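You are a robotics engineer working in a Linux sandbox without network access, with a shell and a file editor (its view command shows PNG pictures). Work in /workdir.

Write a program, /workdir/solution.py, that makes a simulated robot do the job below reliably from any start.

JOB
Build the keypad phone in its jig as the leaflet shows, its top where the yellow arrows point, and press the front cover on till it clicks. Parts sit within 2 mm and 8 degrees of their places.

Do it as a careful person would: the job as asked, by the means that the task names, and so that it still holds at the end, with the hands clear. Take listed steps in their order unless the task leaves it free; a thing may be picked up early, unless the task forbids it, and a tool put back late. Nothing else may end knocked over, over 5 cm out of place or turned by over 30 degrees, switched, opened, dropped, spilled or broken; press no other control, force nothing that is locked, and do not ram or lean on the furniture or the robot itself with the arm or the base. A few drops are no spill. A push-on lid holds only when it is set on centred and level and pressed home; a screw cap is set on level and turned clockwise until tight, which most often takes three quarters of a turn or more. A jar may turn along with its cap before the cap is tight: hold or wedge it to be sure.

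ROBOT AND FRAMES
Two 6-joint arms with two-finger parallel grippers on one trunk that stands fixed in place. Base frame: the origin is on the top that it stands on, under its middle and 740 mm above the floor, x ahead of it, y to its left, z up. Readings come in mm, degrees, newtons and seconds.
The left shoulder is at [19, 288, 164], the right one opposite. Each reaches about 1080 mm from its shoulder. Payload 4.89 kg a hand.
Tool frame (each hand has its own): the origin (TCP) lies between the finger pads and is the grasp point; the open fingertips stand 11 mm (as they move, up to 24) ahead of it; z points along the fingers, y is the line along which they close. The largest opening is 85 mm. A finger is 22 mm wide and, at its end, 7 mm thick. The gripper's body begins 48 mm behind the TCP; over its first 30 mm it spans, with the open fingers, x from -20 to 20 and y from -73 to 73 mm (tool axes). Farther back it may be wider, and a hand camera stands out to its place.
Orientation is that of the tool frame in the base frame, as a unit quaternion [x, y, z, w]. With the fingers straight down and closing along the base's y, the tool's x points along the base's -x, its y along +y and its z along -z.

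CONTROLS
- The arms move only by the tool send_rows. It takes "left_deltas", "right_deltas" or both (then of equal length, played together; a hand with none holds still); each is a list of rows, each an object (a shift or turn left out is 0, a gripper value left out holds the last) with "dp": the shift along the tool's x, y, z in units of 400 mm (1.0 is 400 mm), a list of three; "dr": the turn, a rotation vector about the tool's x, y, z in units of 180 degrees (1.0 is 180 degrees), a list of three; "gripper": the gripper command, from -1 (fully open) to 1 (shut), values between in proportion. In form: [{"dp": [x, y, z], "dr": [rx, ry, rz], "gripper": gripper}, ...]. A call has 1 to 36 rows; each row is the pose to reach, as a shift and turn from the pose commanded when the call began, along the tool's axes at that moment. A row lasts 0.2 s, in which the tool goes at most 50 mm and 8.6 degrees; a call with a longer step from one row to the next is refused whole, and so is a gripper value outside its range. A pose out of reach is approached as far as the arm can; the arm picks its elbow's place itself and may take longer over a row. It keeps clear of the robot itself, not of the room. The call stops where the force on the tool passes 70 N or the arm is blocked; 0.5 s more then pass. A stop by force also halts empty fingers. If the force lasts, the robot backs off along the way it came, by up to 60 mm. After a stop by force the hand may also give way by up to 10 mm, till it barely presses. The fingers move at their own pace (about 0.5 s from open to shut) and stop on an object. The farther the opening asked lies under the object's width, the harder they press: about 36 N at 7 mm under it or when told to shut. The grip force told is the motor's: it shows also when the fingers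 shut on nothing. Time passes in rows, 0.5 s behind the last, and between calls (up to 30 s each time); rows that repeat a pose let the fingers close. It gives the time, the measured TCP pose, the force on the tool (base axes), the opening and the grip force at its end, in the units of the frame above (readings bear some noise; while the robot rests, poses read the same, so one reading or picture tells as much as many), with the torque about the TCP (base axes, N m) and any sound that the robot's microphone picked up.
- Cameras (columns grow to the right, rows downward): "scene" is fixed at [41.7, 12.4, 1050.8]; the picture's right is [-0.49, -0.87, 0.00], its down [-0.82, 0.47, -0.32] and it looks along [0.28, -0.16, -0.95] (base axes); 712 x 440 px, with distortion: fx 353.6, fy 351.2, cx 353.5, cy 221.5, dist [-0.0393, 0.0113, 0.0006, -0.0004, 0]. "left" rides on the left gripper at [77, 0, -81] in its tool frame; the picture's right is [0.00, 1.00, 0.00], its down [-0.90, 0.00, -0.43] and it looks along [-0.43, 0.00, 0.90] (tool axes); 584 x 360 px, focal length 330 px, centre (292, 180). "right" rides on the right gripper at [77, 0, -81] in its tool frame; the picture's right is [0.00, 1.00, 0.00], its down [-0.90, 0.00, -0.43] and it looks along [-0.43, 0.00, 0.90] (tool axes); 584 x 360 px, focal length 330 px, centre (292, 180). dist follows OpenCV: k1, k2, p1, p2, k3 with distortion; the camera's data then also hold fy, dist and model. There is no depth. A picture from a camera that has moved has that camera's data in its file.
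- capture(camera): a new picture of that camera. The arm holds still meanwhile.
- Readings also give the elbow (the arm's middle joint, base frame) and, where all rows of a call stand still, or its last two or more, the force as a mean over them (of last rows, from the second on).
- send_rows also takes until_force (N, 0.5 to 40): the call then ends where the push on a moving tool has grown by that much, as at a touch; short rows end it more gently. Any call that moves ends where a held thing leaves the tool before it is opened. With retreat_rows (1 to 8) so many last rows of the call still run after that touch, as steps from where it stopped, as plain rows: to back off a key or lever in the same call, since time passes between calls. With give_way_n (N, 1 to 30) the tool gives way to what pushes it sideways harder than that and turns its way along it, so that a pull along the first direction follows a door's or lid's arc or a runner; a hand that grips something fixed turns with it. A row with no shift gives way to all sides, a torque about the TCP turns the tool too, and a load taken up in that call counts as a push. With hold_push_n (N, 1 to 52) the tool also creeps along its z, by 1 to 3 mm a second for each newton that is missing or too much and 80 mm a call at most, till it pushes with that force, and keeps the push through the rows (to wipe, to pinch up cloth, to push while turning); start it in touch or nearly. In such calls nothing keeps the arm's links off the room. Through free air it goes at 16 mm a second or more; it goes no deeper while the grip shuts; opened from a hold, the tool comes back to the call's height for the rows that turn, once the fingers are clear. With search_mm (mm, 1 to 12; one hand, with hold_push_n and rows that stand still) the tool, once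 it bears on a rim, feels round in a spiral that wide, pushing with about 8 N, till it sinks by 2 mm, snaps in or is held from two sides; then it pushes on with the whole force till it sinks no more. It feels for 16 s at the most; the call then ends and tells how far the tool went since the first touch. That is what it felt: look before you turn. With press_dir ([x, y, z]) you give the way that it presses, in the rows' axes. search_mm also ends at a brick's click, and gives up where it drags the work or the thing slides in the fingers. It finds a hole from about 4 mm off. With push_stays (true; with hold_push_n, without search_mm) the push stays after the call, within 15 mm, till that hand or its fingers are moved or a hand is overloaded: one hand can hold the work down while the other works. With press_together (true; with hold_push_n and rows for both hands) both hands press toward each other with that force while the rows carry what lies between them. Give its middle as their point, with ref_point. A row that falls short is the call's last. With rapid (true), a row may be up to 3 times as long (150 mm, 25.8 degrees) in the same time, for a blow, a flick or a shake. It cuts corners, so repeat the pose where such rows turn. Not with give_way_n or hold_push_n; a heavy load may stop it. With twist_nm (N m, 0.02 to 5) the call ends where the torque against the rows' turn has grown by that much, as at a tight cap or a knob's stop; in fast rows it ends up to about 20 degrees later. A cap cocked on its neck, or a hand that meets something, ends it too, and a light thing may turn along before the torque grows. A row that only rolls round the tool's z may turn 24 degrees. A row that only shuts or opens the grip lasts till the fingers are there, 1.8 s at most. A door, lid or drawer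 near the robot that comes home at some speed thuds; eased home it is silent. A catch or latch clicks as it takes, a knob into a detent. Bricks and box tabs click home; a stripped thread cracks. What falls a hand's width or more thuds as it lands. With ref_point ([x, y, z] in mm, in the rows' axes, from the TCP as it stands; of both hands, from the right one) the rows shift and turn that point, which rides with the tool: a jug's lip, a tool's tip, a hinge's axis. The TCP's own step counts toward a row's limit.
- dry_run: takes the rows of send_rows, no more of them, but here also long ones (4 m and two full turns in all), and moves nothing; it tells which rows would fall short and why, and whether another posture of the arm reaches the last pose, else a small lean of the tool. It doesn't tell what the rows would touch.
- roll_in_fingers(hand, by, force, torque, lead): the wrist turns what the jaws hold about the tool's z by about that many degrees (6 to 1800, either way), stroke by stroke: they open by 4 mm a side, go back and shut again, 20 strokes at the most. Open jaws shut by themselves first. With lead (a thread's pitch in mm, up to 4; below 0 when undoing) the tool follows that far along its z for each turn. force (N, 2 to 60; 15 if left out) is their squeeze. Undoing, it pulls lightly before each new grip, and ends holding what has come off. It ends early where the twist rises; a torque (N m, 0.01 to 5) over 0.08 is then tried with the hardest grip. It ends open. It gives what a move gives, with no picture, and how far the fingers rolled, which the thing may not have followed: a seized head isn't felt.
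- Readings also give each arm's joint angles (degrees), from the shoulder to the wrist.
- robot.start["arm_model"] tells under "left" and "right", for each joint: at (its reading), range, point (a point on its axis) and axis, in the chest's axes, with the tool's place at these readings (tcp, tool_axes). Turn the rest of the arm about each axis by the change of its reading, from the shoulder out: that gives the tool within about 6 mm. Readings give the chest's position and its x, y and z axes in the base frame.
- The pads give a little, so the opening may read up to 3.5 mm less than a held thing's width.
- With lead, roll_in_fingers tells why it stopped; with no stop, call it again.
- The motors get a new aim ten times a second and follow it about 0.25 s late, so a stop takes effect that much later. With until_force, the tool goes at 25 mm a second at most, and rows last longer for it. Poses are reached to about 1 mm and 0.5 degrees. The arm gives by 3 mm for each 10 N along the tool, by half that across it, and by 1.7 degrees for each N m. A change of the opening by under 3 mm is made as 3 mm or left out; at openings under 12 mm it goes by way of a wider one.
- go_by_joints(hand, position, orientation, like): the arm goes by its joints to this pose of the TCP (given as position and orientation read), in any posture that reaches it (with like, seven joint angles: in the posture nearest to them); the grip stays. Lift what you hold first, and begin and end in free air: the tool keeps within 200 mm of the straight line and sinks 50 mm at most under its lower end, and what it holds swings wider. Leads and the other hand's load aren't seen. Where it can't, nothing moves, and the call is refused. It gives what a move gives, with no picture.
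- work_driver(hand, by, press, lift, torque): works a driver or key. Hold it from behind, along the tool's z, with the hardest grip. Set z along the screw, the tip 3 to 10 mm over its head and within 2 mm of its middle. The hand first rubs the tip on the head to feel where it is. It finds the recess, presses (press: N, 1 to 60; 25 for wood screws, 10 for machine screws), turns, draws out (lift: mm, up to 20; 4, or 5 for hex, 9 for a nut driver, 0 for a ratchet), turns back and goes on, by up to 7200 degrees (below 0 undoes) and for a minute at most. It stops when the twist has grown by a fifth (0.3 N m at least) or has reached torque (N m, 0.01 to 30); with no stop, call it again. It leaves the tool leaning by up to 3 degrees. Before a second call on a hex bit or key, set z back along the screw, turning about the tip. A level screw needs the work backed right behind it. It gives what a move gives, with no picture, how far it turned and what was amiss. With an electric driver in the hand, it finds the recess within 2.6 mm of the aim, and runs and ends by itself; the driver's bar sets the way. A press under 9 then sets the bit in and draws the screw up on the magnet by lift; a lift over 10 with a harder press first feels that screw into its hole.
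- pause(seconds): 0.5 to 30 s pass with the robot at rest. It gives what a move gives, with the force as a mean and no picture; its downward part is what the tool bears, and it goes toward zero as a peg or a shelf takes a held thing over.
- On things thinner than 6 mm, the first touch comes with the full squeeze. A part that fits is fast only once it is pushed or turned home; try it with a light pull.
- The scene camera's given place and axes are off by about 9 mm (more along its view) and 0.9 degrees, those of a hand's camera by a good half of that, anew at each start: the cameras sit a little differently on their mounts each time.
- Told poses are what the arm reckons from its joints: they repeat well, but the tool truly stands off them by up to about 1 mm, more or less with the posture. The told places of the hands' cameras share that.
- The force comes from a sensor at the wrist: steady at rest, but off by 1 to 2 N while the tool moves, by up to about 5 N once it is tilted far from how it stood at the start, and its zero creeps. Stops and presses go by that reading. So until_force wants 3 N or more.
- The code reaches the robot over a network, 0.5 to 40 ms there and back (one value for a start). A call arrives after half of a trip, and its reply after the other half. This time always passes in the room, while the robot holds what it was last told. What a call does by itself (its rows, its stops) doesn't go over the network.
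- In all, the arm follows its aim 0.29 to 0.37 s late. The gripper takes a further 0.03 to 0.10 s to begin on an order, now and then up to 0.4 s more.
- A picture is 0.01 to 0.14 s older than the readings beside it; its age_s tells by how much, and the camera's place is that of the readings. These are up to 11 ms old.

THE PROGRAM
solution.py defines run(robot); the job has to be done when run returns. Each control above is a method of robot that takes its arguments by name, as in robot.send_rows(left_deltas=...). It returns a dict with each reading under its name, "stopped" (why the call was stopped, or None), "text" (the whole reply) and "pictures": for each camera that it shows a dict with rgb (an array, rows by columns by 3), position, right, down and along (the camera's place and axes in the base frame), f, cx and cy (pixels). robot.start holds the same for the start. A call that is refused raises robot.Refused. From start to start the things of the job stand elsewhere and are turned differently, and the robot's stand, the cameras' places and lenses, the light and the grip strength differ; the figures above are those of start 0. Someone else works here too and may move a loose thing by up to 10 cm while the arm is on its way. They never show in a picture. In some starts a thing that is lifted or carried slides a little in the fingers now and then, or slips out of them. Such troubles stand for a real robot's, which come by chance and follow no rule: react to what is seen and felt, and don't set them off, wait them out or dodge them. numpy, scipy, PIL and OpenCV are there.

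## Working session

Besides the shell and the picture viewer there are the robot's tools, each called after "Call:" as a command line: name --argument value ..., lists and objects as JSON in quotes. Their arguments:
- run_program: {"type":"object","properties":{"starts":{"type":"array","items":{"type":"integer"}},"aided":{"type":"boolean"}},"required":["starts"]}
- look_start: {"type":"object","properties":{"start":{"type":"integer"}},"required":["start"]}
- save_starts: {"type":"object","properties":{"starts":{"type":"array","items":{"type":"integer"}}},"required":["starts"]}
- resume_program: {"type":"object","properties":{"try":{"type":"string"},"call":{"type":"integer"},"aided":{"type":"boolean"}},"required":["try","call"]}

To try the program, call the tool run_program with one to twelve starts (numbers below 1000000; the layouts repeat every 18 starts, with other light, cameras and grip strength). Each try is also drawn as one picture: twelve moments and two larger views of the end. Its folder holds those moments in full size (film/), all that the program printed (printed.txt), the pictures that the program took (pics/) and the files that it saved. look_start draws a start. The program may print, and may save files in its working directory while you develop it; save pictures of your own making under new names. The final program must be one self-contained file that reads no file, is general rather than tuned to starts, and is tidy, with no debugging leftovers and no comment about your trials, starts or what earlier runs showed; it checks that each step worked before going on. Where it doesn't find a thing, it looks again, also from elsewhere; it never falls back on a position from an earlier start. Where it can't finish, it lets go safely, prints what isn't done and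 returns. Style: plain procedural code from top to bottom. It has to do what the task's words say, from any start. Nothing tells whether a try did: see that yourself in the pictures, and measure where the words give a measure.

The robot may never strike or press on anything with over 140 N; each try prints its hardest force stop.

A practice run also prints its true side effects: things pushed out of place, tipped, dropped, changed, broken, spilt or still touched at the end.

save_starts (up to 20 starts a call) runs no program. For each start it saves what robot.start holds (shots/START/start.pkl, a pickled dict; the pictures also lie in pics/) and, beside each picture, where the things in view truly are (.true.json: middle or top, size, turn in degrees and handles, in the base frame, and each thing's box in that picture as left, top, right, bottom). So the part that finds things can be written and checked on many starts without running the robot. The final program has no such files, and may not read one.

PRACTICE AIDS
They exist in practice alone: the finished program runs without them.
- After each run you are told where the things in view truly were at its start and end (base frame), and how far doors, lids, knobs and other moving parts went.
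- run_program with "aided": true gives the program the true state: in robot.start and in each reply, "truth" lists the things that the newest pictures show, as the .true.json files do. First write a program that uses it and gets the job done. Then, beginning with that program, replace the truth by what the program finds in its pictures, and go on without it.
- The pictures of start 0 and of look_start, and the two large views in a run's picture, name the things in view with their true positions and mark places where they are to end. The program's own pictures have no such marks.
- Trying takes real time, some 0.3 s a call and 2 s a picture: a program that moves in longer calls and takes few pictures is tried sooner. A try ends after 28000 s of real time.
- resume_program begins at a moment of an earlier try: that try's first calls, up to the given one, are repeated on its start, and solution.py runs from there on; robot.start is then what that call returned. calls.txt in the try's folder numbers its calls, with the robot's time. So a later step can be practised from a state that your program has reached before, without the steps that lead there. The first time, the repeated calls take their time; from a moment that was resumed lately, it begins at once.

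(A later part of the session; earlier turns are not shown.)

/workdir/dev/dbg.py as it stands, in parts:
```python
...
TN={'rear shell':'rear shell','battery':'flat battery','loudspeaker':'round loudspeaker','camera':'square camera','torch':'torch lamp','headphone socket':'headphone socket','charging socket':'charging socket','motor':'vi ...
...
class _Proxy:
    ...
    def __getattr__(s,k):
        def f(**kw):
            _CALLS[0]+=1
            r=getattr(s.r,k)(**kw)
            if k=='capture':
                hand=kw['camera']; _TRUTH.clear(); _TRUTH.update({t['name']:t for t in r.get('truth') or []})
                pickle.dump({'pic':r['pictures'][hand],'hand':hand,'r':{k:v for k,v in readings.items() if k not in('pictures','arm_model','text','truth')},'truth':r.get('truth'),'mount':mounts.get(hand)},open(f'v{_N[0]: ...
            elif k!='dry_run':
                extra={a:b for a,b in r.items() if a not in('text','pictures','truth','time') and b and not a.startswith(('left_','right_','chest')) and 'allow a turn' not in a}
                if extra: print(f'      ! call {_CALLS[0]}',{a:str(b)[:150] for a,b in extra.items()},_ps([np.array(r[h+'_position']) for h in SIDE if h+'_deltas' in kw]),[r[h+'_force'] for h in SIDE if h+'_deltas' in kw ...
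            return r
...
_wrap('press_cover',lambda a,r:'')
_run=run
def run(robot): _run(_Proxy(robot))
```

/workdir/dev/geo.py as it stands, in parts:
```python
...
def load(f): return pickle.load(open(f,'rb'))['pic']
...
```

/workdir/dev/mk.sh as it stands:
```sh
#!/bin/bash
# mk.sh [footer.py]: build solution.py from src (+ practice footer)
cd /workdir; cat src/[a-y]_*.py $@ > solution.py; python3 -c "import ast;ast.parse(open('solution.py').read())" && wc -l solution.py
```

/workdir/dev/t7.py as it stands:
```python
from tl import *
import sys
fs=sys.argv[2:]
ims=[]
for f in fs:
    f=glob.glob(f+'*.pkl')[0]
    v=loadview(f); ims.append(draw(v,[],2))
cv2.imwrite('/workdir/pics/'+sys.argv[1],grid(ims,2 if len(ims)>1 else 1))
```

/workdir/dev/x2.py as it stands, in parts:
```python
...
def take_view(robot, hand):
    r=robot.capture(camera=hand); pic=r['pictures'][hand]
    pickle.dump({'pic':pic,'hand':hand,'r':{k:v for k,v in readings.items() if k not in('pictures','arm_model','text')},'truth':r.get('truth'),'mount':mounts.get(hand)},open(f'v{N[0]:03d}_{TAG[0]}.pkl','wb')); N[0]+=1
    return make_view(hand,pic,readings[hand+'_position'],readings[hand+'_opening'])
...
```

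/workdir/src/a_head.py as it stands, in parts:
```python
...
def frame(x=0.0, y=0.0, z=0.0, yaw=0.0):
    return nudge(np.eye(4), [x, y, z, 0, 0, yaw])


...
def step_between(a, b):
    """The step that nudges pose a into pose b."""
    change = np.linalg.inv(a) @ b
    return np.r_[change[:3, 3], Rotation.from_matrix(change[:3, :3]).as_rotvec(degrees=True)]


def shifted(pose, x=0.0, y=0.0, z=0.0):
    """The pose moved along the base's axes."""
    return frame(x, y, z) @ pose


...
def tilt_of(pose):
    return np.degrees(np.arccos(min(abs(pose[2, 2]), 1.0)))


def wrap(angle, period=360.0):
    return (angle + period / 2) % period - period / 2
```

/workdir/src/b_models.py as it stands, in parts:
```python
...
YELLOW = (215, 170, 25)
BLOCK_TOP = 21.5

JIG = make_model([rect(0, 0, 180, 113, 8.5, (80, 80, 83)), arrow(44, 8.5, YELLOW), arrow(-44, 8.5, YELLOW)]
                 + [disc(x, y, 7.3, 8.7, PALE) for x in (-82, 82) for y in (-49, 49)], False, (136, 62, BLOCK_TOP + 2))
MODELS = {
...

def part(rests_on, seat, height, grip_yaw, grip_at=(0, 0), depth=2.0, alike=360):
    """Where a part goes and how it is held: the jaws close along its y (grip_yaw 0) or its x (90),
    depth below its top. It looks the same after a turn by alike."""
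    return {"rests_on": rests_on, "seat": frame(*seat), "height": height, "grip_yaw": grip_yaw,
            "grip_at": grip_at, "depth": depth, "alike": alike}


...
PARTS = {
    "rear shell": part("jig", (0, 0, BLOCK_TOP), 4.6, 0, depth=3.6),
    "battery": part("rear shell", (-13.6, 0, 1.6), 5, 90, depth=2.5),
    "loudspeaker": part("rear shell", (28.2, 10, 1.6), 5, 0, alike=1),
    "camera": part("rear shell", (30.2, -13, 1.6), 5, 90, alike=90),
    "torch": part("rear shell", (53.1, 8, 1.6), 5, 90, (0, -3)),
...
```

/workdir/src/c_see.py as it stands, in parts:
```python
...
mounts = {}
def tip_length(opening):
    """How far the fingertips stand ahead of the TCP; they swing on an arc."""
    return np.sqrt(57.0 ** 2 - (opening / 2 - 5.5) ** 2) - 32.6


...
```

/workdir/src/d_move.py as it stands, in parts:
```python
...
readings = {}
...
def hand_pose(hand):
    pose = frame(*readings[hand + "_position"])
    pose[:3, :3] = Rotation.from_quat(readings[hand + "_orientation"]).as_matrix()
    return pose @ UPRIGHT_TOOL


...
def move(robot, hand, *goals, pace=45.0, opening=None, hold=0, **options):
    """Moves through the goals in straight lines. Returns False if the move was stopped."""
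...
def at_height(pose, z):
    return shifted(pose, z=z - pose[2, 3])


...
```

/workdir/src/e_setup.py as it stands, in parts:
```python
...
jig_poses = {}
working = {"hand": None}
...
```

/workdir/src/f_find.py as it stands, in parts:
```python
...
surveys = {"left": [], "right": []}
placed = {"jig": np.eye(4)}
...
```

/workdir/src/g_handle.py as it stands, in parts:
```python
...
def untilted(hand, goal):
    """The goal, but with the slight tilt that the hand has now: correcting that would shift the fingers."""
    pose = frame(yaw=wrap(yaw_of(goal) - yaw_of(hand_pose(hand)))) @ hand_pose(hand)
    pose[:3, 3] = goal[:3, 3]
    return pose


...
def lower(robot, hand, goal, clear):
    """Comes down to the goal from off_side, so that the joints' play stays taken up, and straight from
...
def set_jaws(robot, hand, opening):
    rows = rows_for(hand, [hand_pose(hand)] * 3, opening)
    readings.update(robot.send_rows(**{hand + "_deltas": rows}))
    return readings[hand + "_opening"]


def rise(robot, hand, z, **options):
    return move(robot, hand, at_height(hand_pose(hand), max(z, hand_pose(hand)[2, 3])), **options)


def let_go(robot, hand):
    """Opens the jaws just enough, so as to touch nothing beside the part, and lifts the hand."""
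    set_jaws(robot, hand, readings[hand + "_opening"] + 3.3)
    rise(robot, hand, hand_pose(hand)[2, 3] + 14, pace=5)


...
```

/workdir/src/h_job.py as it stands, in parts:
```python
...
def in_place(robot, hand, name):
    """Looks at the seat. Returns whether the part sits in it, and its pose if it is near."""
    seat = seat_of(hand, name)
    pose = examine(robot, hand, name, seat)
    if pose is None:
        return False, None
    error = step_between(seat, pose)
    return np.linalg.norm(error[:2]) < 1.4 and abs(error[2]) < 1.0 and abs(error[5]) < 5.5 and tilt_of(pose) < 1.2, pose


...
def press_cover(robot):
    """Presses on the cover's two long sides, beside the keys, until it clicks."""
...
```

```bash
cd /workdir && head -22 runs/012_start0/printed.txt | cut -c1-900; cd dev;  python3 t7.py g1.png ../runs/012_start0/v000 ../runs/012_start0/v001
```

```text
['arm_model', 'chest axes', 'chest position', 'left_elbow', 'left_force', 'left_grasp_force', 'left_joint angles', 'left_mean force', 'left_opening', 'left_orientation', 'left_position', 'left_torque', 'pictures', "right joints allow a turn about the tool's z of", 'right_elbow', 'right_force', 'right_grasp_force', 'right_joint angles', 'right_mean force', 'right_opening', 'right_orientation', 'right_position', 'right_torque', 'stopped', 'text', 'time', 'truth']
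#!/bin/bash
# mk.sh 
start [262.5  44.5  35.2] open 63.3 grip 0.0 F [0.7, 0.1, -0.4] None ([263.0, 45.0, 19.0], 0, [13.0, 24.0])
down [262.3  44.8  33. ] open 63.3 grip 0.1 F [0.2, -0.4, -0.1] None ([263.0, 45.0, 19.0], 0, [13.0, 24.0])
close 58 [262.3  44.8  33. ] open 58.4 grip 0.2 F [0.2, -0.4, -0.4] None ([263.0, 45.0, 19.0], 0, [13.0, 24.0])
close 52.5 [262.3  44.8  33. ] open 53.9 grip 20.7 F [0.4, -0.4, -0.4] None ([263.0, 45.0, 19.0], 1, [13.0, 25.0])
up [262.4  44.9  47.7] open 53.9 grip 21.2 F [0.5, 0.4, -0.7] None ([263.0, 45.0, 33.0], 1, [27.0, 39.0])
down [262.5  44.9  33.1] open 53.9 grip 20.4 F [0.0, 0.2, -0.1] None ([263.0, 45.0, 19.0], 1, [13.0, 25.0])
close 56 [262.5  45.   33. ] open 56.3 grip 0.0 F [0.0, 0.1, 0.1] None ([263.0, 45.0, 19.0], 0, [13.0, 24.0])
close 51.5 [262.5  45.   33.1] open 53.9 grip 17.2 F [0.1, 0.0, 0.3] None ([263.0, 45.0, 19.0], 0, [13.0, 24.0])
close 56 [262.5  45.   33. ] open 56.3 grip 0.0 F [0.1, 0.1, -0.1] None ([263.0, 45.0, 19.0], 0, [13.0, 24.0])
close 50 [262.5  45.   33.1] open 53.9 grip 16.6 F [0.2, 0.0, 0.3] None ([263.0, 45.0, 19.0], 0, [13.0, 24.0])
close 56 [262.5  45.   33.1] open 56.3 grip 0.1 F [0.1, 0.1, 0.0] None ([263.0, 45.0, 19.0], 0, [13.0, 24.0])
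close 48 [262.5  45.   33.2] open 53.9 grip 20.9 F [0.1, 0.2, 0.2] None ([263.0, 45.0, 19.0], 0, [13.0, 24.0])
close 56 [262.5  45.   33.1] open 56.0 grip 0.0 F [0.2, 0.0, 0.0] None ([263.0, 45.0, 19.0], 0, [13.0, 24.0])
close 45 [262.5  45.   33.3] open 53.9 grip 35.7 F [0.2, 0.0, 0.2] None ([263.0, 45.0, 19.0], 0, [13.0, 24.0])
close 56 [262.5  45.   33.2] open 56.0 grip 0.0 F [0.1, -0.1, 0.1] None ([263.0, 45.0, 19.0], 0, [13.0, 24.0])
close 53 [262.7  45.2  34.1] open 53.9 grip 3.8 F [0.5, 0.0, -0.1] None ([263.0, 45.0, 19.0], 0, [14.0, 25.0])
close 57 [262.7  45.2  34. ] open 56.7 grip 0.0 F [0.5, -0.1, -0.1] None ([263.0, 45.0, 19.0], 0, [13.0, 24.0])
      ! call 19 {'stopped': 'stopped in row 3 (right hand): the held thing left the tool; the commanded pose is now the measured one', 'stopped in row 3 (right hand)': 'the held thing left the tool; the commanded pose is now the measured one'} ([262.9  45.2  37.4]) [[0.4, -0.4, -0.3]]
close 52 [262.9  45.2  37.4] open 51.1 grip 0.1 F [0.4, -0.4, -0.3] stopped in row 3 (right hand): the held thing left the tool; the commanded pose is now the measured one ([264.0, 47.0, 19.0], 0, [13.0, 24.0])
```

View /workdir/pics/g1.png

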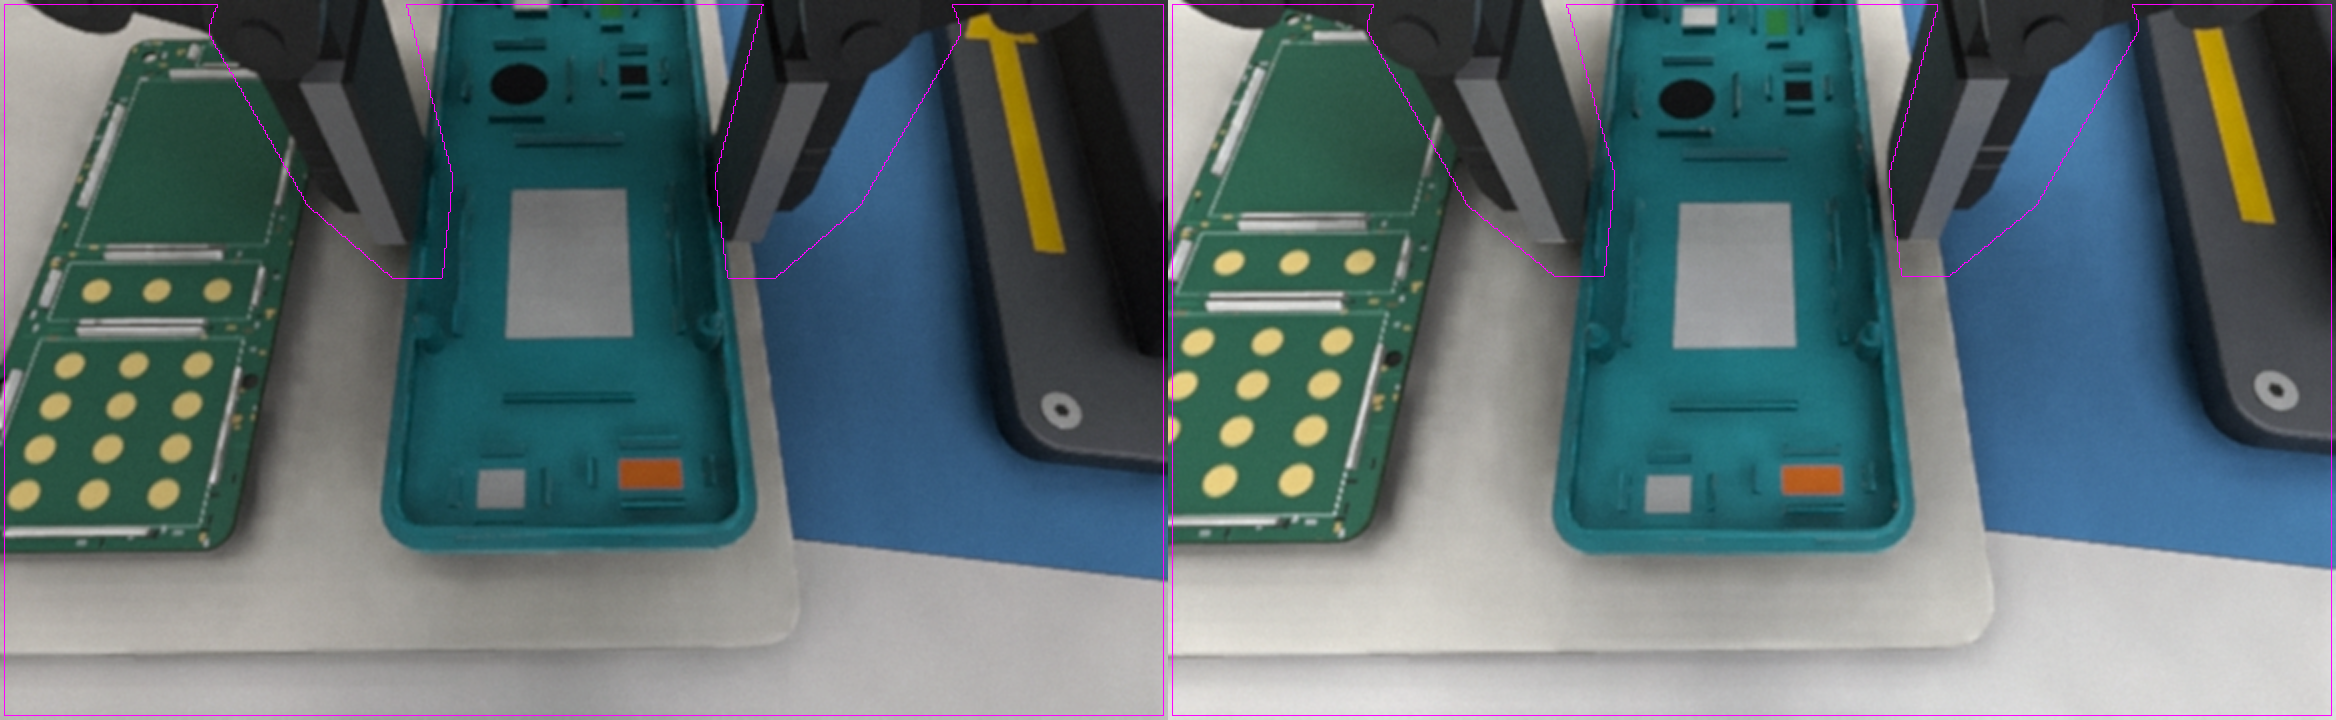

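```bash
cd /workdir && cat > dev/xl.py <<'E'

def rep(h,t,name='rear shell'):
    tr={t['name']:t for t in readings.get('truth') or []}.get(TN.get(name,name))
    print(t,hand_pose(h)[:3,3],'tilt %.2f'%tilt_of(hand_pose(h)),'open',readings[h+'_opening'],'grip',readings[h+'_grasp_force'],'F',readings[h+'_force'],(readings['stopped'] or '')[:60],tr and (tr['centre'],wrap(tr['yaw']+90),tr['tilt'],tr['foot_top_z']))
def probe(robot,h,T,opening,tag,up=5,down=6):
    """T: pose of tip point"""
    P=T@frame(0,0,tip_length(opening))
    move(robot,h,at_height(hand_pose(h),max(hand_pose(h)[2,3],P[2,3]+up+6)),shifted(P,z=up+6),opening=opening,hold=2)
    move(robot,h,shifted(P,z=up),hold=2)
    move(robot,h,shifted(P,z=up-1),hold=2)
    ok=move(robot,h,untilted(h,shifted(P,z=-down)),pace=0.7,until_force=3.5)
    o=readings[h+'_opening']
    print(tag,'STOP' if not ok else 'free','local',(np.linalg.inv(jig_poses[h])@hand_pose(h))[:3,3],'tipz %.2f'%(hand_pose(h)[2,3]-tip_length(o)-jig_poses[h][2,3]),'open',o,'F',readings[h+'_force'],'tilt',step_between(P,hand_pose(h))[3:])
    rise(robot,h,P[2,3]+up+6)
E
cat > dev/x3.py <<'E'

def run(robot):
    robot=_Proxy(robot)
    readings.update(robot.start); h='right'
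    mounts[h]=pickle.load(open('/workdir/runs/011_start0/v033_pick-rear_shell.pkl','rb'))['mount']
    J=jig_poses[h]=frame(321.54,-100.04,0.3,0.1)
    P0=hand_pose(h)
    rise(robot,h,70)
    for o in (3,12,30,42,54,63):
        probe(robot,h,J@frame(0,0,21.5,90),o,f'block {o}')
    move(robot,h,at_height(hand_pose(h),70),at_height(P0,70),opening=63,hold=2)
    move(robot,h,shifted(P0,z=8),hold=2)
    lower(robot,h,frame(262.4,45.2,32.8,7),6)
    set_jaws(robot,h,50); rep(h,'closed')
    rise(robot,h,70)
    G=J@frame(0,0,21.5+20.4+0.3)
    move(robot,h,shifted(G,z=20),hold=2); rep(h,'over')
    lower(robot,h,G,6); rep(h,'down')
    let_go(robot,h); rep(h,'let go')
    take_view(robot,h)
    for o in (56,53,52,51,50,49,48,46):
        probe(robot,h,J@frame(0,0,21.5+3.5),o,f'rim {o}'); rep(h,'')
E
dev/mk.sh dev/dbg.py dev/xl.py dev/x3.py
```

```text
947 solution.py
```

Call:
resume_program --try "011_start0" --call 124 --aided true

```text
start 0: the program ran to its end; ended at 268 s after 89 calls; force stops 0; side effects: bar shell is still touched; picture: runs/013_start0/film.png
truly, at the start (base frame, mm): rear shell middle [263.0, 45.0, 19.0], turned -83.0 degrees; flat battery middle [213.0, 211.0, 16.0], turned -83.0 degrees; round loudspeaker middle [275.0, 243.0, 16.0], turned -83.0 degrees; main board middle [254.0, 125.0, 14.0], turned -83.0 degrees; display middle [245.0, -350.0, 15.0], turned -94.0 degrees; call key strip middle [241.0, -411.0, 16.0], turned -94.0 degrees; number keypad middle [320.0, -355.0, 16.0], turned -94.0 degrees; front cover middle [285.0, -272.0, 10.0], turned -94.0 degrees; leaflet middle [590.0, -148.0, 133.0], turned -89.0 degrees; parts board middle [277.0, 138.0, 7.0], turned -83.0 degrees
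truly, at the end (base frame, mm): rear shell middle [322.0, -100.0, 43.0], turned -90.0 degrees; flat battery middle [213.0, 211.0, 16.0], turned -83.0 degrees; round loudspeaker middle [275.0, 243.0, 16.0], turned -83.0 degrees; torch lamp middle [352.0, 102.0, 16.0], turned -83.0 degrees; headphone socket middle [346.0, 151.0, 16.0], turned -83.0 degrees; vibration motor middle [334.0, 250.0, 16.0], turned -83.0 degrees; main board middle [254.0, 125.0, 14.0], turned -83.0 degrees; display middle [245.0, -350.0, 15.0], turned -94.0 degrees; call key strip middle [241.0, -411.0, 16.0], turned -94.0 degrees; number keypad middle [320.0, -355.0, 16.0], turned -94.0 degrees; front cover middle [285.0, -272.0, 10.0], turned -94.0 degrees; parts board middle [277.0, 138.0, 7.0], turned -83.0 degrees; parts board middle [301.0, -335.0, 7.0], turned -94.0 degrees; leaflet middle [590.0, -148.0, 133.0], turned -89.0 degrees
2.0, -100.0, 42.0], 0.0, 0, [36.0, 48.0])
      ! call 73 {'stopped': "stopped in row 15 (right hand): the force on the tool changed by as much as was asked; the commanded pose now lies on the row's line, as far along as ", 'stopped in row 15 (right hand)': "the force on the tool changed by as much as was asked; the commanded pose now lies on the row's line, as far along as the tool got"} ([ 322.  -100.1   42.4]) [[0.0, 0.0, 0.6]]
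rim 50 STOP local [ 0.46 -0.06 42.1 ] tipz 21.89 open 53.9 F [0.0, 0.0, 0.6] tilt [ 0.11  0.34 -0.1 ]
 [ 322.  -100.1   57.5] tilt 0.36 open 53.9 grip 20.4 F [0.3, 0.0, -0.4]  ([322.0, -100.0, 43.0], 0.0, 0, [37.0, 49.0])
      ! call 78 {'stopped': "stopped in row 14 (right hand): the force on the tool changed by as much as was asked; the commanded pose now lies on the row's line, as far along as ", 'stopped in row 14 (right hand)': "the force on the tool changed by as much as was asked; the commanded pose now lies on the row's line, as far along as the tool got"} ([ 321.7 -100.3   42.4]) [[-0.1, 0.2, 0.7]]
rim 49 STOP local [ 0.16 -0.26 42.1 ] tipz 21.89 open 53.9 F [-0.1, 0.2, 0.7] tilt [-0.11  0.   -0.1 ]
 [ 321.5 -100.2   57.7] tilt 0.11 open 53.9 grip 20.7 F [0.5, 0.0, -0.4]  ([322.0, -100.0, 43.0], 0.0, 0, [37.0, 49.0])
      ! call 83 {'stopped': "stopped in row 16 (right hand): the force on the tool changed by as much as was asked; the commanded pose now lies on the row's line, as far along as ", 'stopped in row 16 (right hand)': "the force on the tool changed by as much as was asked; the commanded pose now lies on the row's line, as far along as the tool got"} ([321.6 -99.7  42.5]) [[0.4, 0.0, 0.0]]
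rim 48 STOP local [ 0.06  0.34 42.2 ] tipz 21.99 open 53.9 F [0.4, 0.0, 0.0] tilt [-0.11  0.   -0.1 ]
 [321.5 -99.8  57.8] tilt 0.11 open 53.9 grip 19.8 F [0.0, 0.2, -0.5]  ([322.0, -100.0, 43.0], 0.0, 0, [37.0, 49.0])
      ! call 88 {'stopped': "stopped in row 14 (right hand): the force on the tool changed by as much as was asked; the commanded pose now lies on the row's line, as far along as ", 'stopped in row 14 (right hand)': "the force on the tool changed by as much as was asked; the commanded pose now lies on the row's line, as far along as the tool got"} ([ 321.5 -100.    42.8]) [[0.6, -0.1, 0.1]]
rim 46 STOP local [-0.04  0.04 42.5 ] tipz 22.29 open 53.9 F [0.6, -0.1, 0.1] tilt [ 0.34 -0.    0.01]
 [ 321.  -100.1   57.7] tilt 0.36 open 53.9 grip 34.5 F [0.2, 0.1, -0.6]  ([322.0, -100.0, 43.0], 0.0, 0, [37.0, 49.0])
```

```bash
cd /workdir && grep -v '! call' runs/013_start0/printed.txt | cut -c1-250
```

```text
block 3 STOP local [-0.14 -0.26 45.7 ] tipz 21.44 open 3.1 F [0.5, 0.3, 0.4] tilt [-0.32  0.32  0.39]
block 12 STOP local [ 0.46  0.64 45.7 ] tipz 21.30 open 12.2 F [0.7, 0.4, 0.0] tilt [ 0.16 -0.   -0.1 ]
block 30 STOP local [ 0.16  0.74 45.  ] tipz 21.43 open 30.4 F [0.5, -0.5, 0.2] tilt [ 0.16 -0.   -0.1 ]
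block 42 STOP local [-0.14 -0.46 43.7 ] tipz 21.49 open 42.3 F [0.6, 0.0, 0.4] tilt [ 0.16 -0.   -0.1 ]
block 54 STOP local [ 0.16  0.34 41.5 ] tipz 21.35 open 54.2 F [0.2, 0.3, 0.0] tilt [ 0.16 -0.   -0.1 ]
block 63 STOP local [ 0.36  0.04 39.4 ] tipz 21.46 open 63.7 F [0.6, 0.0, 0.4] tilt [ 0.   0.  -0.1]
[38 v0] lower err [ 0.2 -0.2  0.8] yaw 0.22 F [0.4, 0.1, 0.1] 
closed [262.6  45.   33.7] tilt 0.11 open 53.9 grip 17.4 F [0.3, -0.2, 0.2]  ([263.0, 45.0, 19.0], 7.0, 1, [13.0, 25.0])
over [320.  -99.5  62.7] tilt 0.16 open 53.9 grip 17.7 F [0.6, 0.0, -0.6]  ([321.0, -100.0, 48.0], 0.0, 1, [42.0, 54.0])
[46 v0] lower err [-0.24  0.44  0.3 ] yaw 0.47 F [0.4, -0.2, 0.5] 
down [321.3 -99.6  42.8] tilt 0.16 open 53.9 grip 18.1 F [0.4, -0.2, 0.5]  ([322.0, -100.0, 28.0], 0.0, 1, [22.0, 34.0])
let go [ 321.  -100.1   56. ] tilt 0.11 open 57.0 grip 0.0 F [0.2, 0.0, -0.3]  ([322.0, -100.0, 28.0], 0.0, 0, [22.0, 33.0])
rim 56 STOP local [-0.14  0.34 41.1 ] tipz 21.55 open 57.0 F [0.4, 0.6, 0.5] tilt [ 0.34 -0.23 -0.21]
 [ 322.  -100.5   55.8] tilt 0.51 open 57.0 grip 0.0 F [0.5, -0.2, -0.3]  ([322.0, -100.0, 28.0], 0.0, 0, [22.0, 33.0])
rim 53 STOP local [-0.24  0.14 42.5 ] tipz 22.29 open 53.9 F [0.3, -0.1, -0.4] tilt [-0.11  0.11 -0.1 ]
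 [321.3 -99.9  57.3] tilt 0.00 open 53.9 grip 1.1 F [0.4, 0.4, -0.3]  ([322.0, -100.0, 43.0], 0.0, 0, [37.0, 49.0])
rim 52 STOP local [-0.24  0.24 42.2 ] tipz 21.99 open 53.9 F [0.4, -0.1, 0.8] tilt [ 0.    0.11 -0.1 ]
 [ 321.2 -100.    57. ] tilt 0.11 open 53.9 grip 20.3 F [0.4, 0.0, -0.5]  ([322.0, -100.0, 42.0], 0.0, 0, [36.0, 48.0])
rim 51 STOP local [-0.14  0.34 42.2 ] tipz 21.99 open 53.9 F [0.9, -0.1, 0.5] tilt [-0.34  0.23 -0.1 ]
 [321.6 -99.7  57.1] tilt 0.47 open 53.9 grip 20.2 F [0.5, 0.1, -0.3]  ([322.0, -100.0, 42.0], 0.0, 0, [36.0, 48.0])
rim 50 STOP local [ 0.46 -0.06 42.1 ] tipz 21.89 open 53.9 F [0.0, 0.0, 0.6] tilt [ 0.11  0.34 -0.1 ]
 [ 322.  -100.1   57.5] tilt 0.36 open 53.9 grip 20.4 F [0.3, 0.0, -0.4]  ([322.0, -100.0, 43.0], 0.0, 0, [37.0, 49.0])
rim 49 STOP local [ 0.16 -0.26 42.1 ] tipz 21.89 open 53.9 F [-0.1, 0.2, 0.7] tilt [-0.11  0.   -0.1 ]
 [ 321.5 -100.2   57.7] tilt 0.11 open 53.9 grip 20.7 F [0.5, 0.0, -0.4]  ([322.0, -100.0, 43.0], 0.0, 0, [37.0, 49.0])
rim 48 STOP local [ 0.06  0.34 42.2 ] tipz 21.99 open 53.9 F [0.4, 0.0, 0.0] tilt [-0.11  0.   -0.1 ]
 [321.5 -99.8  57.8] tilt 0.11 open 53.9 grip 19.8 F [0.0, 0.2, -0.5]  ([322.0, -100.0, 43.0], 0.0, 0, [37.0, 49.0])
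rim 46 STOP local [-0.04  0.04 42.5 ] tipz 22.29 open 53.9 F [0.6, -0.1, 0.1] tilt [ 0.34 -0.    0.01]
 [ 321.  -100.1   57.7] tilt 0.36 open 53.9 grip 34.5 F [0.2, 0.1, -0.6]  ([322.0, -100.0, 43.0], 0.0, 0, [37.0, 49.0])
```

```bash
cd /workdir && python3 - <<'E'
import re
s=open('src/b_models.py').read()
s=s.replace('4.6, 0, depth=3.6)','4.6, 0, depth=5.5)').replace('grip_at=(0, 0), depth=2.0, alike=360','grip_at=(0, 0), depth=2.7, alike=360').replace('5, 90, depth=2.5)','5, 90, depth=3.0)')
open('src/b_models.py','w').write(s)
s=open('dev/dbg.py').read()
s=s.replace("""if a not in('text','pictures','truth','time') and b and""","""if a not in('text','pictures','truth','time') and b and not a.startswith('stopped in') and""").replace("str(b)[:150]","str(b)[:75]")
s=s.replace("""_run=run
def run(robot): _run(_Proxy(robot))""","""_fit=fit_part
def fit_part(robot,name):
    if not _SAVED: pickle.dump(surveys,open('surveys.pkl','wb')); _SAVED.append(1)
    pickle.dump((mounts,jig_poses,placed,working,_CALLS[0],name),open('state_'+name.replace(' ','_')+'.pkl','wb'))
    print(f'[{_CALLS[0]}] ----------- {name}')
    _fit(robot,name)
_SAVED=[]
_run=run
def run(robot): _run(_Proxy(robot))""")
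open('dev/dbg.py','w').write(s)
open('dev/res.sh','w').write('''#!/bin/bash
# res.sh RUN part [last part]: build a practice program that resumes before that part; prints the call number
cd /workdir
cat > dev/_res.py <<E

def run(robot):
    robot=_Proxy(robot); readings.update(robot.start)
    m,j,p,w,n,first=pickle.load(open('/workdir/runs/$1/state_$2.pkl','rb'))
    mounts.update(m); jig_poses.update(j); placed.update(p); working.update(w); _CALLS[0]=n
    surveys.update(pickle.load(open('/workdir/runs/$1/surveys.pkl','rb')))
    names=list(PARTS); last='$3'.replace('_',' ')
    try:
        for name in names[names.index(first):names.index(last)+1 if last else None]: fit_part(robot,name)
        if not last: press_cover(robot)
    except Trouble as e: print('TROUBLE',e)
    rise(robot,working['hand'],150,opening=85)
E
dev/mk.sh dev/dbg.py dev/_res.py
python3 -c "import pickle;print('call',pickle.load(open('/workdir/runs/$1/state_$2.pkl','rb'))[4])"
''')
E
chmod +x dev/res.sh; dev/mk.sh dev/dbg.py
```

```text
911 solution.py  File "<stdin>", line 18
    open('dev/res.sh','w').write('''#!/bin/bash
                                 ^
SyntaxError: unterminated triple-quoted string literal (detected at line 33)
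cat: dev/_res.py: No such file or directory
Traceback (most recent call last):
  File "<string>", line 1, in <module>
    import pickle;print('call',pickle.load(open('/workdir/runs//state_.pkl','rb'))[4])
                                           ~~~~^^^^^^^^^^^^^^^^^^^^^^^^^^^^^^^^^^
FileNotFoundError: [Errno 2] No such file or directory: '/workdir/runs//state_.pkl'
bash: unexpected EOF while looking for matching `''
```

Call:
run_program --starts '[0]' --aided true

```text
start 0: the program ran to its end; ended at 236 s after 224 calls; force stops 0; side effects: none; picture: runs/014_start0/film.png
truly, at the start (base frame, mm): rear shell middle [263.0, 45.0, 19.0], turned -83.0 degrees; flat battery middle [213.0, 211.0, 16.0], turned -83.0 degrees; round loudspeaker middle [275.0, 243.0, 16.0], turned -83.0 degrees; main board middle [254.0, 125.0, 14.0], turned -83.0 degrees; display middle [245.0, -350.0, 15.0], turned -94.0 degrees; call key strip middle [241.0, -411.0, 16.0], turned -94.0 degrees; number keypad middle [320.0, -355.0, 16.0], turned -94.0 degrees; front cover middle [285.0, -272.0, 10.0], turned -94.0 degrees; leaflet middle [590.0, -148.0, 133.0], turned -89.0 degrees; parts board middle [277.0, 138.0, 7.0], turned -83.0 degrees
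truly, at the end (base frame, mm): rear shell middle [322.0, -100.0, 28.0], turned -90.0 degrees; flat battery middle [213.0, 211.0, 16.0], turned -83.0 degrees; round loudspeaker middle [275.0, 243.0, 16.0], turned -83.0 degrees; main board middle [254.0, 125.0, 14.0], turned -83.0 degrees; display middle [245.0, -350.0, 15.0], turned -94.0 degrees; earpiece middle [316.0, -416.0, 15.0], turned -94.0 degrees; call key strip middle [241.0, -411.0, 16.0], turned -94.0 degrees; number keypad middle [320.0, -355.0, 16.0], turned -94.0 degrees; front cover middle [285.0, -272.0, 10.0], turned -94.0 degrees; parts board middle [301.0, -335.0, 7.0], turned -94.0 degrees; red sleeve middle [402.0, -790.0, 42.0], turned -90.0 degrees; green cell middle [258.0, -825.0, 37.0], turned -90.0 degrees; green cell middle [300.0, -825.0, 37.0], turned 98.0 degrees; leaflet middle [590.0, -148.0, 133.0], turned -89.0 degrees
>', array([-0.93, -1.44, -3.63])) 
[109 v25] survey ('right', 6) 
[115 v31] examine rear shell guess <262.91 45.37 13.00 | 7.0 t0.0> -> <262.72 45.29 13.37 | 7.0 t0.0>  TRUE [263.0, 45.0, 19.0] 7 t0 z[13.0, 24.0]
[116 v33] choose_grip (<0.00 0.00 21.39 | 0.0 t0.0>, 54.00, True) 
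[122 v34] lower err [ 0.14 -0.13 -0.76] yaw 0.03 F [0.4, -0.3, 0.2] 
[123 v33] pick <-0.10 0.00 -21.03 | 0.0 t0.1> opening 53.9 f 17.4  TRUE [263.0, 45.0, 19.0] 7 t0 z[13.0, 24.0]
[126 v34] check_hold <0.05 0.00 -21.03 | 0.0 t0.1> opening 53.9 part at <320.10 -98.64 35.47 | -1.3 t0.2>  TRUE [321.0, -99.0, 41.0] -1 t0 z[35.0, 47.0]
[131 v35] lower err [0.16 0.45 0.67] yaw -0.17 F [0.3, -0.1, -0.5] 
[139 v35] examine rear shell guess <321.55 -100.05 21.90 | 0.1 t0.0> -> <321.26 -99.91 22.97 | -0.0 t0.0>  TRUE [322.0, -100.0, 28.0] 0 t0 z[22.0, 33.0]
[139 v35] in_place rear shell False err [-0.29  0.14  1.08  0.    0.   -0.06]  TRUE [322.0, -100.0, 28.0] 0 t0 z[22.0, 33.0]
[140 v37] choose_grip (<0.00 0.00 21.39 | 0.0 t0.0>, 54.00, True) 
[148 v38] lower err [-0.47 -0.47  0.23] yaw -0.26 F [0.4, -0.1, -0.3] 
[151 v37] pick None opening 53.5 f 0.0  TRUE [322.0, -100.0, 28.0] 0 t0 z[22.0, 33.0]
[157 v38] examine rear shell guess <321.26 -99.91 22.97 | -0.0 t0.0> -> <321.43 -99.97 22.67 | -0.0 t0.0>  TRUE [322.0, -100.0, 28.0] 0 t0 z[22.0, 33.0]
[158 v40] choose_grip (<0.00 0.00 21.39 | 0.0 t0.0>, 54.00, True) 
[166 v41] lower err [ 0.15 -0.01 -0.46] yaw 0.12 F [0.5, 0.0, 0.1] 
[167 v40] pick <0.05 0.00 -23.43 | 0.0 t0.0> opening 51.1 f 17.9  TRUE [322.0, -100.0, 28.0] 0 t0 z[22.0, 33.0]
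      ! call 168 {'stopped': 'stopped in row 2 (right hand): the held thing left the tool; the commanded pose is now the measured one', 'stopped in row 2 (right hand)': 'the held thing left the tool; the commanded pose is now the measured one'} ([ 320.9 -100.    56.9]) [[0.6, -0.2, -0.2]]
[175 v41] lower err [ 0.23  0.21 -0.5 ] yaw 0.47 F [0.6, -0.3, 0.3] 
[180 v41] examine rear shell guess <262.72 45.29 13.37 | -0.0 t0.0> -> None  TRUE [322.0, -100.0, 28.0] 0 t0 z[22.0, 33.0]
[183 v42] examine rear shell guess <262.91 45.37 13.00 | 7.0 t0.0> -> None  TRUE [322.0, -100.0, 28.0] 0 t0 z[22.0, 33.0]
[201 v43] survey ('right', 6) 
[223 v49] survey ('left', 6) 
Not finished: the rear shell was not found. Still to be fitted: ['rear shell', 'battery', 'loudspeaker', 'camera', 'torch', 'headphone socket', 'charging socket', 'motor', 'main board', 'display', 'earpiece', 'call key strip', 'keypad', 'front cover']
```

```bash
cd /workdir; cut -c1-200 runs/014_start0/printed.txt | head -130
```

```text
      ! call 37 {'stopped': "stopped in row 19 (left hand): the force on the tool changed by as much as was asked; the commanded pose now lies on the row's line, as far along as t", 'stopped in row 19
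[38 v1] calibrate ('left', '<321.22 -100.50 -0.10 | -0.1 t0.0>', array([-8.9 , -1.07, -2.61])) 
[56 v10] survey ('left', 6) 
      ! call 90 {'stopped': "stopped in row 21 (right hand): the force on the tool changed by as much as was asked; the commanded pose now lies on the row's line, as far along as ", 'stopped in row 21
[91 v16] calibrate ('right', '<321.55 -100.05 0.40 | 0.1 t0.0>', array([-0.93, -1.44, -3.63])) 
[109 v25] survey ('right', 6) 
[115 v31] examine rear shell guess <262.91 45.37 13.00 | 7.0 t0.0> -> <262.72 45.29 13.37 | 7.0 t0.0>  TRUE [263.0, 45.0, 19.0] 7 t0 z[13.0, 24.0]
[116 v33] choose_grip (<0.00 0.00 21.39 | 0.0 t0.0>, 54.00, True) 
[122 v34] lower err [ 0.14 -0.13 -0.76] yaw 0.03 F [0.4, -0.3, 0.2] 
[123 v33] pick <-0.10 0.00 -21.03 | 0.0 t0.1> opening 53.9 f 17.4  TRUE [263.0, 45.0, 19.0] 7 t0 z[13.0, 24.0]
[126 v34] check_hold <0.05 0.00 -21.03 | 0.0 t0.1> opening 53.9 part at <320.10 -98.64 35.47 | -1.3 t0.2>  TRUE [321.0, -99.0, 41.0] -1 t0 z[35.0, 47.0]
[131 v35] lower err [0.16 0.45 0.67] yaw -0.17 F [0.3, -0.1, -0.5] 
[139 v35] examine rear shell guess <321.55 -100.05 21.90 | 0.1 t0.0> -> <321.26 -99.91 22.97 | -0.0 t0.0>  TRUE [322.0, -100.0, 28.0] 0 t0 z[22.0, 33.0]
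[139 v35] in_place rear shell False err [-0.29  0.14  1.08  0.    0.   -0.06]  TRUE [322.0, -100.0, 28.0] 0 t0 z[22.0, 33.0]
[140 v37] choose_grip (<0.00 0.00 21.39 | 0.0 t0.0>, 54.00, True) 
[148 v38] lower err [-0.47 -0.47  0.23] yaw -0.26 F [0.4, -0.1, -0.3] 
[151 v37] pick None opening 53.5 f 0.0  TRUE [322.0, -100.0, 28.0] 0 t0 z[22.0, 33.0]
[157 v38] examine rear shell guess <321.26 -99.91 22.97 | -0.0 t0.0> -> <321.43 -99.97 22.67 | -0.0 t0.0>  TRUE [322.0, -100.0, 28.0] 0 t0 z[22.0, 33.0]
[158 v40] choose_grip (<0.00 0.00 21.39 | 0.0 t0.0>, 54.00, True) 
[166 v41] lower err [ 0.15 -0.01 -0.46] yaw 0.12 F [0.5, 0.0, 0.1] 
[167 v40] pick <0.05 0.00 -23.43 | 0.0 t0.0> opening 51.1 f 17.9  TRUE [322.0, -100.0, 28.0] 0 t0 z[22.0, 33.0]
      ! call 168 {'stopped': 'stopped in row 2 (right hand): the held thing left the tool; the commanded pose is now the measured one', 'stopped in row 2 (right hand)': 'the held thing left the tool; 
[175 v41] lower err [ 0.23  0.21 -0.5 ] yaw 0.47 F [0.6, -0.3, 0.3] 
[180 v41] examine rear shell guess <262.72 45.29 13.37 | -0.0 t0.0> -> None  TRUE [322.0, -100.0, 28.0] 0 t0 z[22.0, 33.0]
[183 v42] examine rear shell guess <262.91 45.37 13.00 | 7.0 t0.0> -> None  TRUE [322.0, -100.0, 28.0] 0 t0 z[22.0, 33.0]
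[201 v43] survey ('right', 6) 
[223 v49] survey ('left', 6) 
Not finished: the rear shell was not found. Still to be fitted: ['rear shell', 'battery', 'loudspeaker', 'camera', 'torch', 'headphone socket', 'charging socket', 'motor', 'main board', 'display', 'ea
```

```bash
cd /workdir && python3 - <<'EOF'
s=open('src/b_models.py').read()
s=s.replace('4.6, 0, depth=3.6)','4.6, 0, depth=5.5)').replace('grip_at=(0, 0), depth=2.0, alike=360','grip_at=(0, 0), depth=2.7, alike=360').replace('5, 90, depth=2.5)','5, 90, depth=3.0)')
s=s.replace('BLOCK_TOP = 21.5','BLOCK_TOP = 22.0').replace('113, 8.5,','113, 8.0,').replace('44, 8.5,','44, 8.2,').replace('7.3, 8.7,','7.3, 8.4,')
open('src/b_models.py','w').write(s)
s=open('dev/dbg.py').read()
s=s.replace("""if a not in('text','pictures','truth','time') and b and""","""if a not in('text','pictures','truth','time') and b and not a.startswith('stopped in') and""").replace("str(b)[:150]","str(b)[:75]")
s=s.replace("""_run=run
def run(robot): _run(_Proxy(robot))""","""_fit=fit_part
def fit_part(robot,name):
    if not _SAVED: pickle.dump(surveys,open('surveys.pkl','wb')); _SAVED.append(1)
    pickle.dump((mounts,jig_poses,placed,working,_CALLS[0],name),open('state_'+name.replace(' ','_')+'.pkl','wb'))
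    print(f'[{_CALLS[0]}] ----------- {name}')
    _fit(robot,name)
_SAVED=[]
_run=run
def run(robot): _run(_Proxy(robot))""")
open('dev/dbg.py','w').write(s)
s=open('src/h_job.py').read()
s=s.replace("abs(error[2]) < 1.0","abs(error[2]) < 1.5")
open('src/h_job.py','w').write(s)
EOF
cat > dev/res.sh <<'EOF'
#!/bin/bash
# res.sh RUN part [last part]: build a practice program that resumes before that part; prints the call number
cd /workdir
cat > dev/_res.py <<E

def run(robot):
    robot=_Proxy(robot); readings.update(robot.start)
    m,j,p,w,n,first=pickle.load(open('/workdir/runs/$1/state_$2.pkl','rb'))
    mounts.update(m); jig_poses.update(j); placed.update(p); working.update(w); _CALLS[0]=n
    surveys.update(pickle.load(open('/workdir/runs/$1/surveys.pkl','rb')))
    names=list(PARTS); last='$3'.replace('_',' ')
    try:
        for name in names[names.index(first):names.index(last)+1 if last else None]: fit_part(robot,name)
        if not last: press_cover(robot)
    except Trouble as e: print('TROUBLE',e)
    rise(robot,working['hand'],150,opening=85)
E
dev/mk.sh dev/dbg.py dev/_res.py
python3 -c "import pickle;print('call',pickle.load(open('/workdir/runs/$1/state_$2.pkl','rb'))[4])"
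EOF
chmod +x dev/res.sh; dev/mk.sh dev/dbg.py; grep -n "JIG = \|depth=5.5" solution.py
```

```text
918 solution.py
130:JIG = make_model([rect(0, 0, 180, 113, 8.0, (80, 80, 83)), arrow(44, 8.2, YELLOW), arrow(-44, 8.2, YELLOW)]
172:    "rear shell": part("jig", (0, 0, BLOCK_TOP), 4.6, 0, depth=5.5),
```

Call:
run_program --starts '[0]' --aided true

```text
start 0: the program ran to its end; ended at 338 s after 312 calls; force stops 1, the hardest at 70 N; side effects: none; picture: runs/015_start0/film.png
truly, at the start (base frame, mm): rear shell middle [263.0, 45.0, 19.0], turned -83.0 degrees; flat battery middle [213.0, 211.0, 16.0], turned -83.0 degrees; round loudspeaker middle [275.0, 243.0, 16.0], turned -83.0 degrees; main board middle [254.0, 125.0, 14.0], turned -83.0 degrees; display middle [245.0, -350.0, 15.0], turned -94.0 degrees; call key strip middle [241.0, -411.0, 16.0], turned -94.0 degrees; number keypad middle [320.0, -355.0, 16.0], turned -94.0 degrees; front cover middle [285.0, -272.0, 10.0], turned -94.0 degrees; leaflet middle [590.0, -148.0, 133.0], turned -89.0 degrees; parts board middle [277.0, 138.0, 7.0], turned -83.0 degrees
truly, at the end (base frame, mm): rear shell middle [322.0, -100.0, 28.0], turned -90.0 degrees; flat battery middle [308.0, -100.0, 26.0], turned -90.0 degrees; torch lamp middle [340.0, 100.0, 10.0], turned -96.0 degrees; headphone socket middle [346.0, 151.0, 16.0], turned -83.0 degrees; charging socket middle [340.0, 201.0, 16.0], turned -83.0 degrees; vibration motor middle [334.0, 250.0, 16.0], turned -83.0 degrees; main board middle [254.0, 125.0, 14.0], turned -83.0 degrees; display middle [245.0, -350.0, 15.0], turned -94.0 degrees; earpiece middle [316.0, -416.0, 15.0], turned -94.0 degrees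; call key strip middle [241.0, -411.0, 16.0], turned -94.0 degrees; number keypad middle [320.0, -355.0, 16.0], turned -94.0 degrees; front cover middle [285.0, -272.0, 10.0], turned -94.0 degrees; parts board middle [277.0, 138.0, 7.0], turned -83.0 degrees; leaflet middle [654.0, -188.0, 133.0], turned -90.0 degrees; parts board middle [301.0, -335.0, 7.0], turned -94.0 degrees
t at 70 N'} ([ 563.8 -309.6   85.5]) [[-3.0, 1.2, 2.7]]
      ! call 267 {'stops so far': '1, the hardest at 70 N'} ([ 523.8 -365.3   68.4]) [[0.9, 1.1, -0.4]]
[268 v60] examine torch guess <549.78 -343.04 13.00 | -138.1 t0.0> -> None  TRUE [340.0, 100.0, 10.0] -6 t90 z[5.0, 14.0]
      ! call 270 {'stops so far': '1, the hardest at 70 N'} ([ 347.  -230.2  104.5]) [[0.5, 1.5, 0.4]]
      ! call 273 {'stops so far': '1, the hardest at 70 N'} ([ 215.9 -230.7  105.4]) [[-0.1, 0.3, 0.0]]
      ! call 276 {'stops so far': '1, the hardest at 70 N'} ([ 226.  -330.4  104.4]) [[-0.3, 0.9, -0.3]]
      ! call 279 {'stops so far': '1, the hardest at 70 N'} ([ 351.  -329.6  105.3]) [[-0.2, 0.9, 0.5]]
      ! call 282 {'stops so far': '1, the hardest at 70 N'} ([ 351.1 -431.2  104.1]) [[-0.3, 1.0, 0.5]]
      ! call 285 {'stops so far': '1, the hardest at 70 N'} ([ 251.4 -420.1  105.4]) [[0.2, 0.4, 0.2]]
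[286 v61] survey ('left', 6) 
      ! call 287 {'stops so far': '1, the hardest at 70 N'} ([367.1 287.  679. ]) [[-0.6, 0.5, -0.4]]
      ! call 288 {'stops so far': '1, the hardest at 70 N'} ([ 364.7 -287.5  679.9]) [[0.4, -0.1, -0.6]]
      ! call 289 {'stops so far': '1, the hardest at 70 N'} ([ 10.4  91.1 680.6]) [[0.4, 0.6, 0.1]]
      ! call 290 {'stops so far': '1, the hardest at 70 N'} ([298.9 -60.1 330.7]) [[0.5, 0.2, -0.4]]
      ! call 292 {'stops so far': '1, the hardest at 70 N'} ([346.5  32.  105.8]) [[0.4, 0.1, -0.3]]
      ! call 295 {'stops so far': '1, the hardest at 70 N'} ([215.9  29.6 104.7]) [[0.5, 0.1, -0.8]]
      ! call 298 {'stops so far': '1, the hardest at 70 N'} ([226.7 130.  103.9]) [[0.4, -0.3, -0.1]]
      ! call 301 {'stops so far': '1, the hardest at 70 N'} ([352.8 129.9 105.2]) [[0.1, -0.1, -0.6]]
      ! call 304 {'stops so far': '1, the hardest at 70 N'} ([350.2 230.  105.1]) [[0.3, 0.0, -0.3]]
      ! call 307 {'stops so far': '1, the hardest at 70 N'} ([251.8 220.1 105.1]) [[0.0, 0.0, -0.2]]
[308 v67] survey ('right', 6) 
      ! call 310 {'stops so far': '1, the hardest at 70 N'} ([297.4  86.6  68.4]) [[0.2, -0.1, -0.3]]
[311 v73] examine torch guess <330.66 98.38 13.00 | 18.9 t0.0> -> None  TRUE [340.0, 100.0, 10.0] -6 t90 z[5.0, 14.0]
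Not finished: the torch was not found. Still to be fitted: ['torch', 'headphone socket', 'charging socket', 'motor', 'main board', 'display', 'earpiece', 'call key strip', 'keypad', 'front cover']
      ! call 312 {'stops so far': '1, the hardest at 70 N'} ([297.4  87.2 150. ]) [[0.3, 0.0, -0.8]]
```

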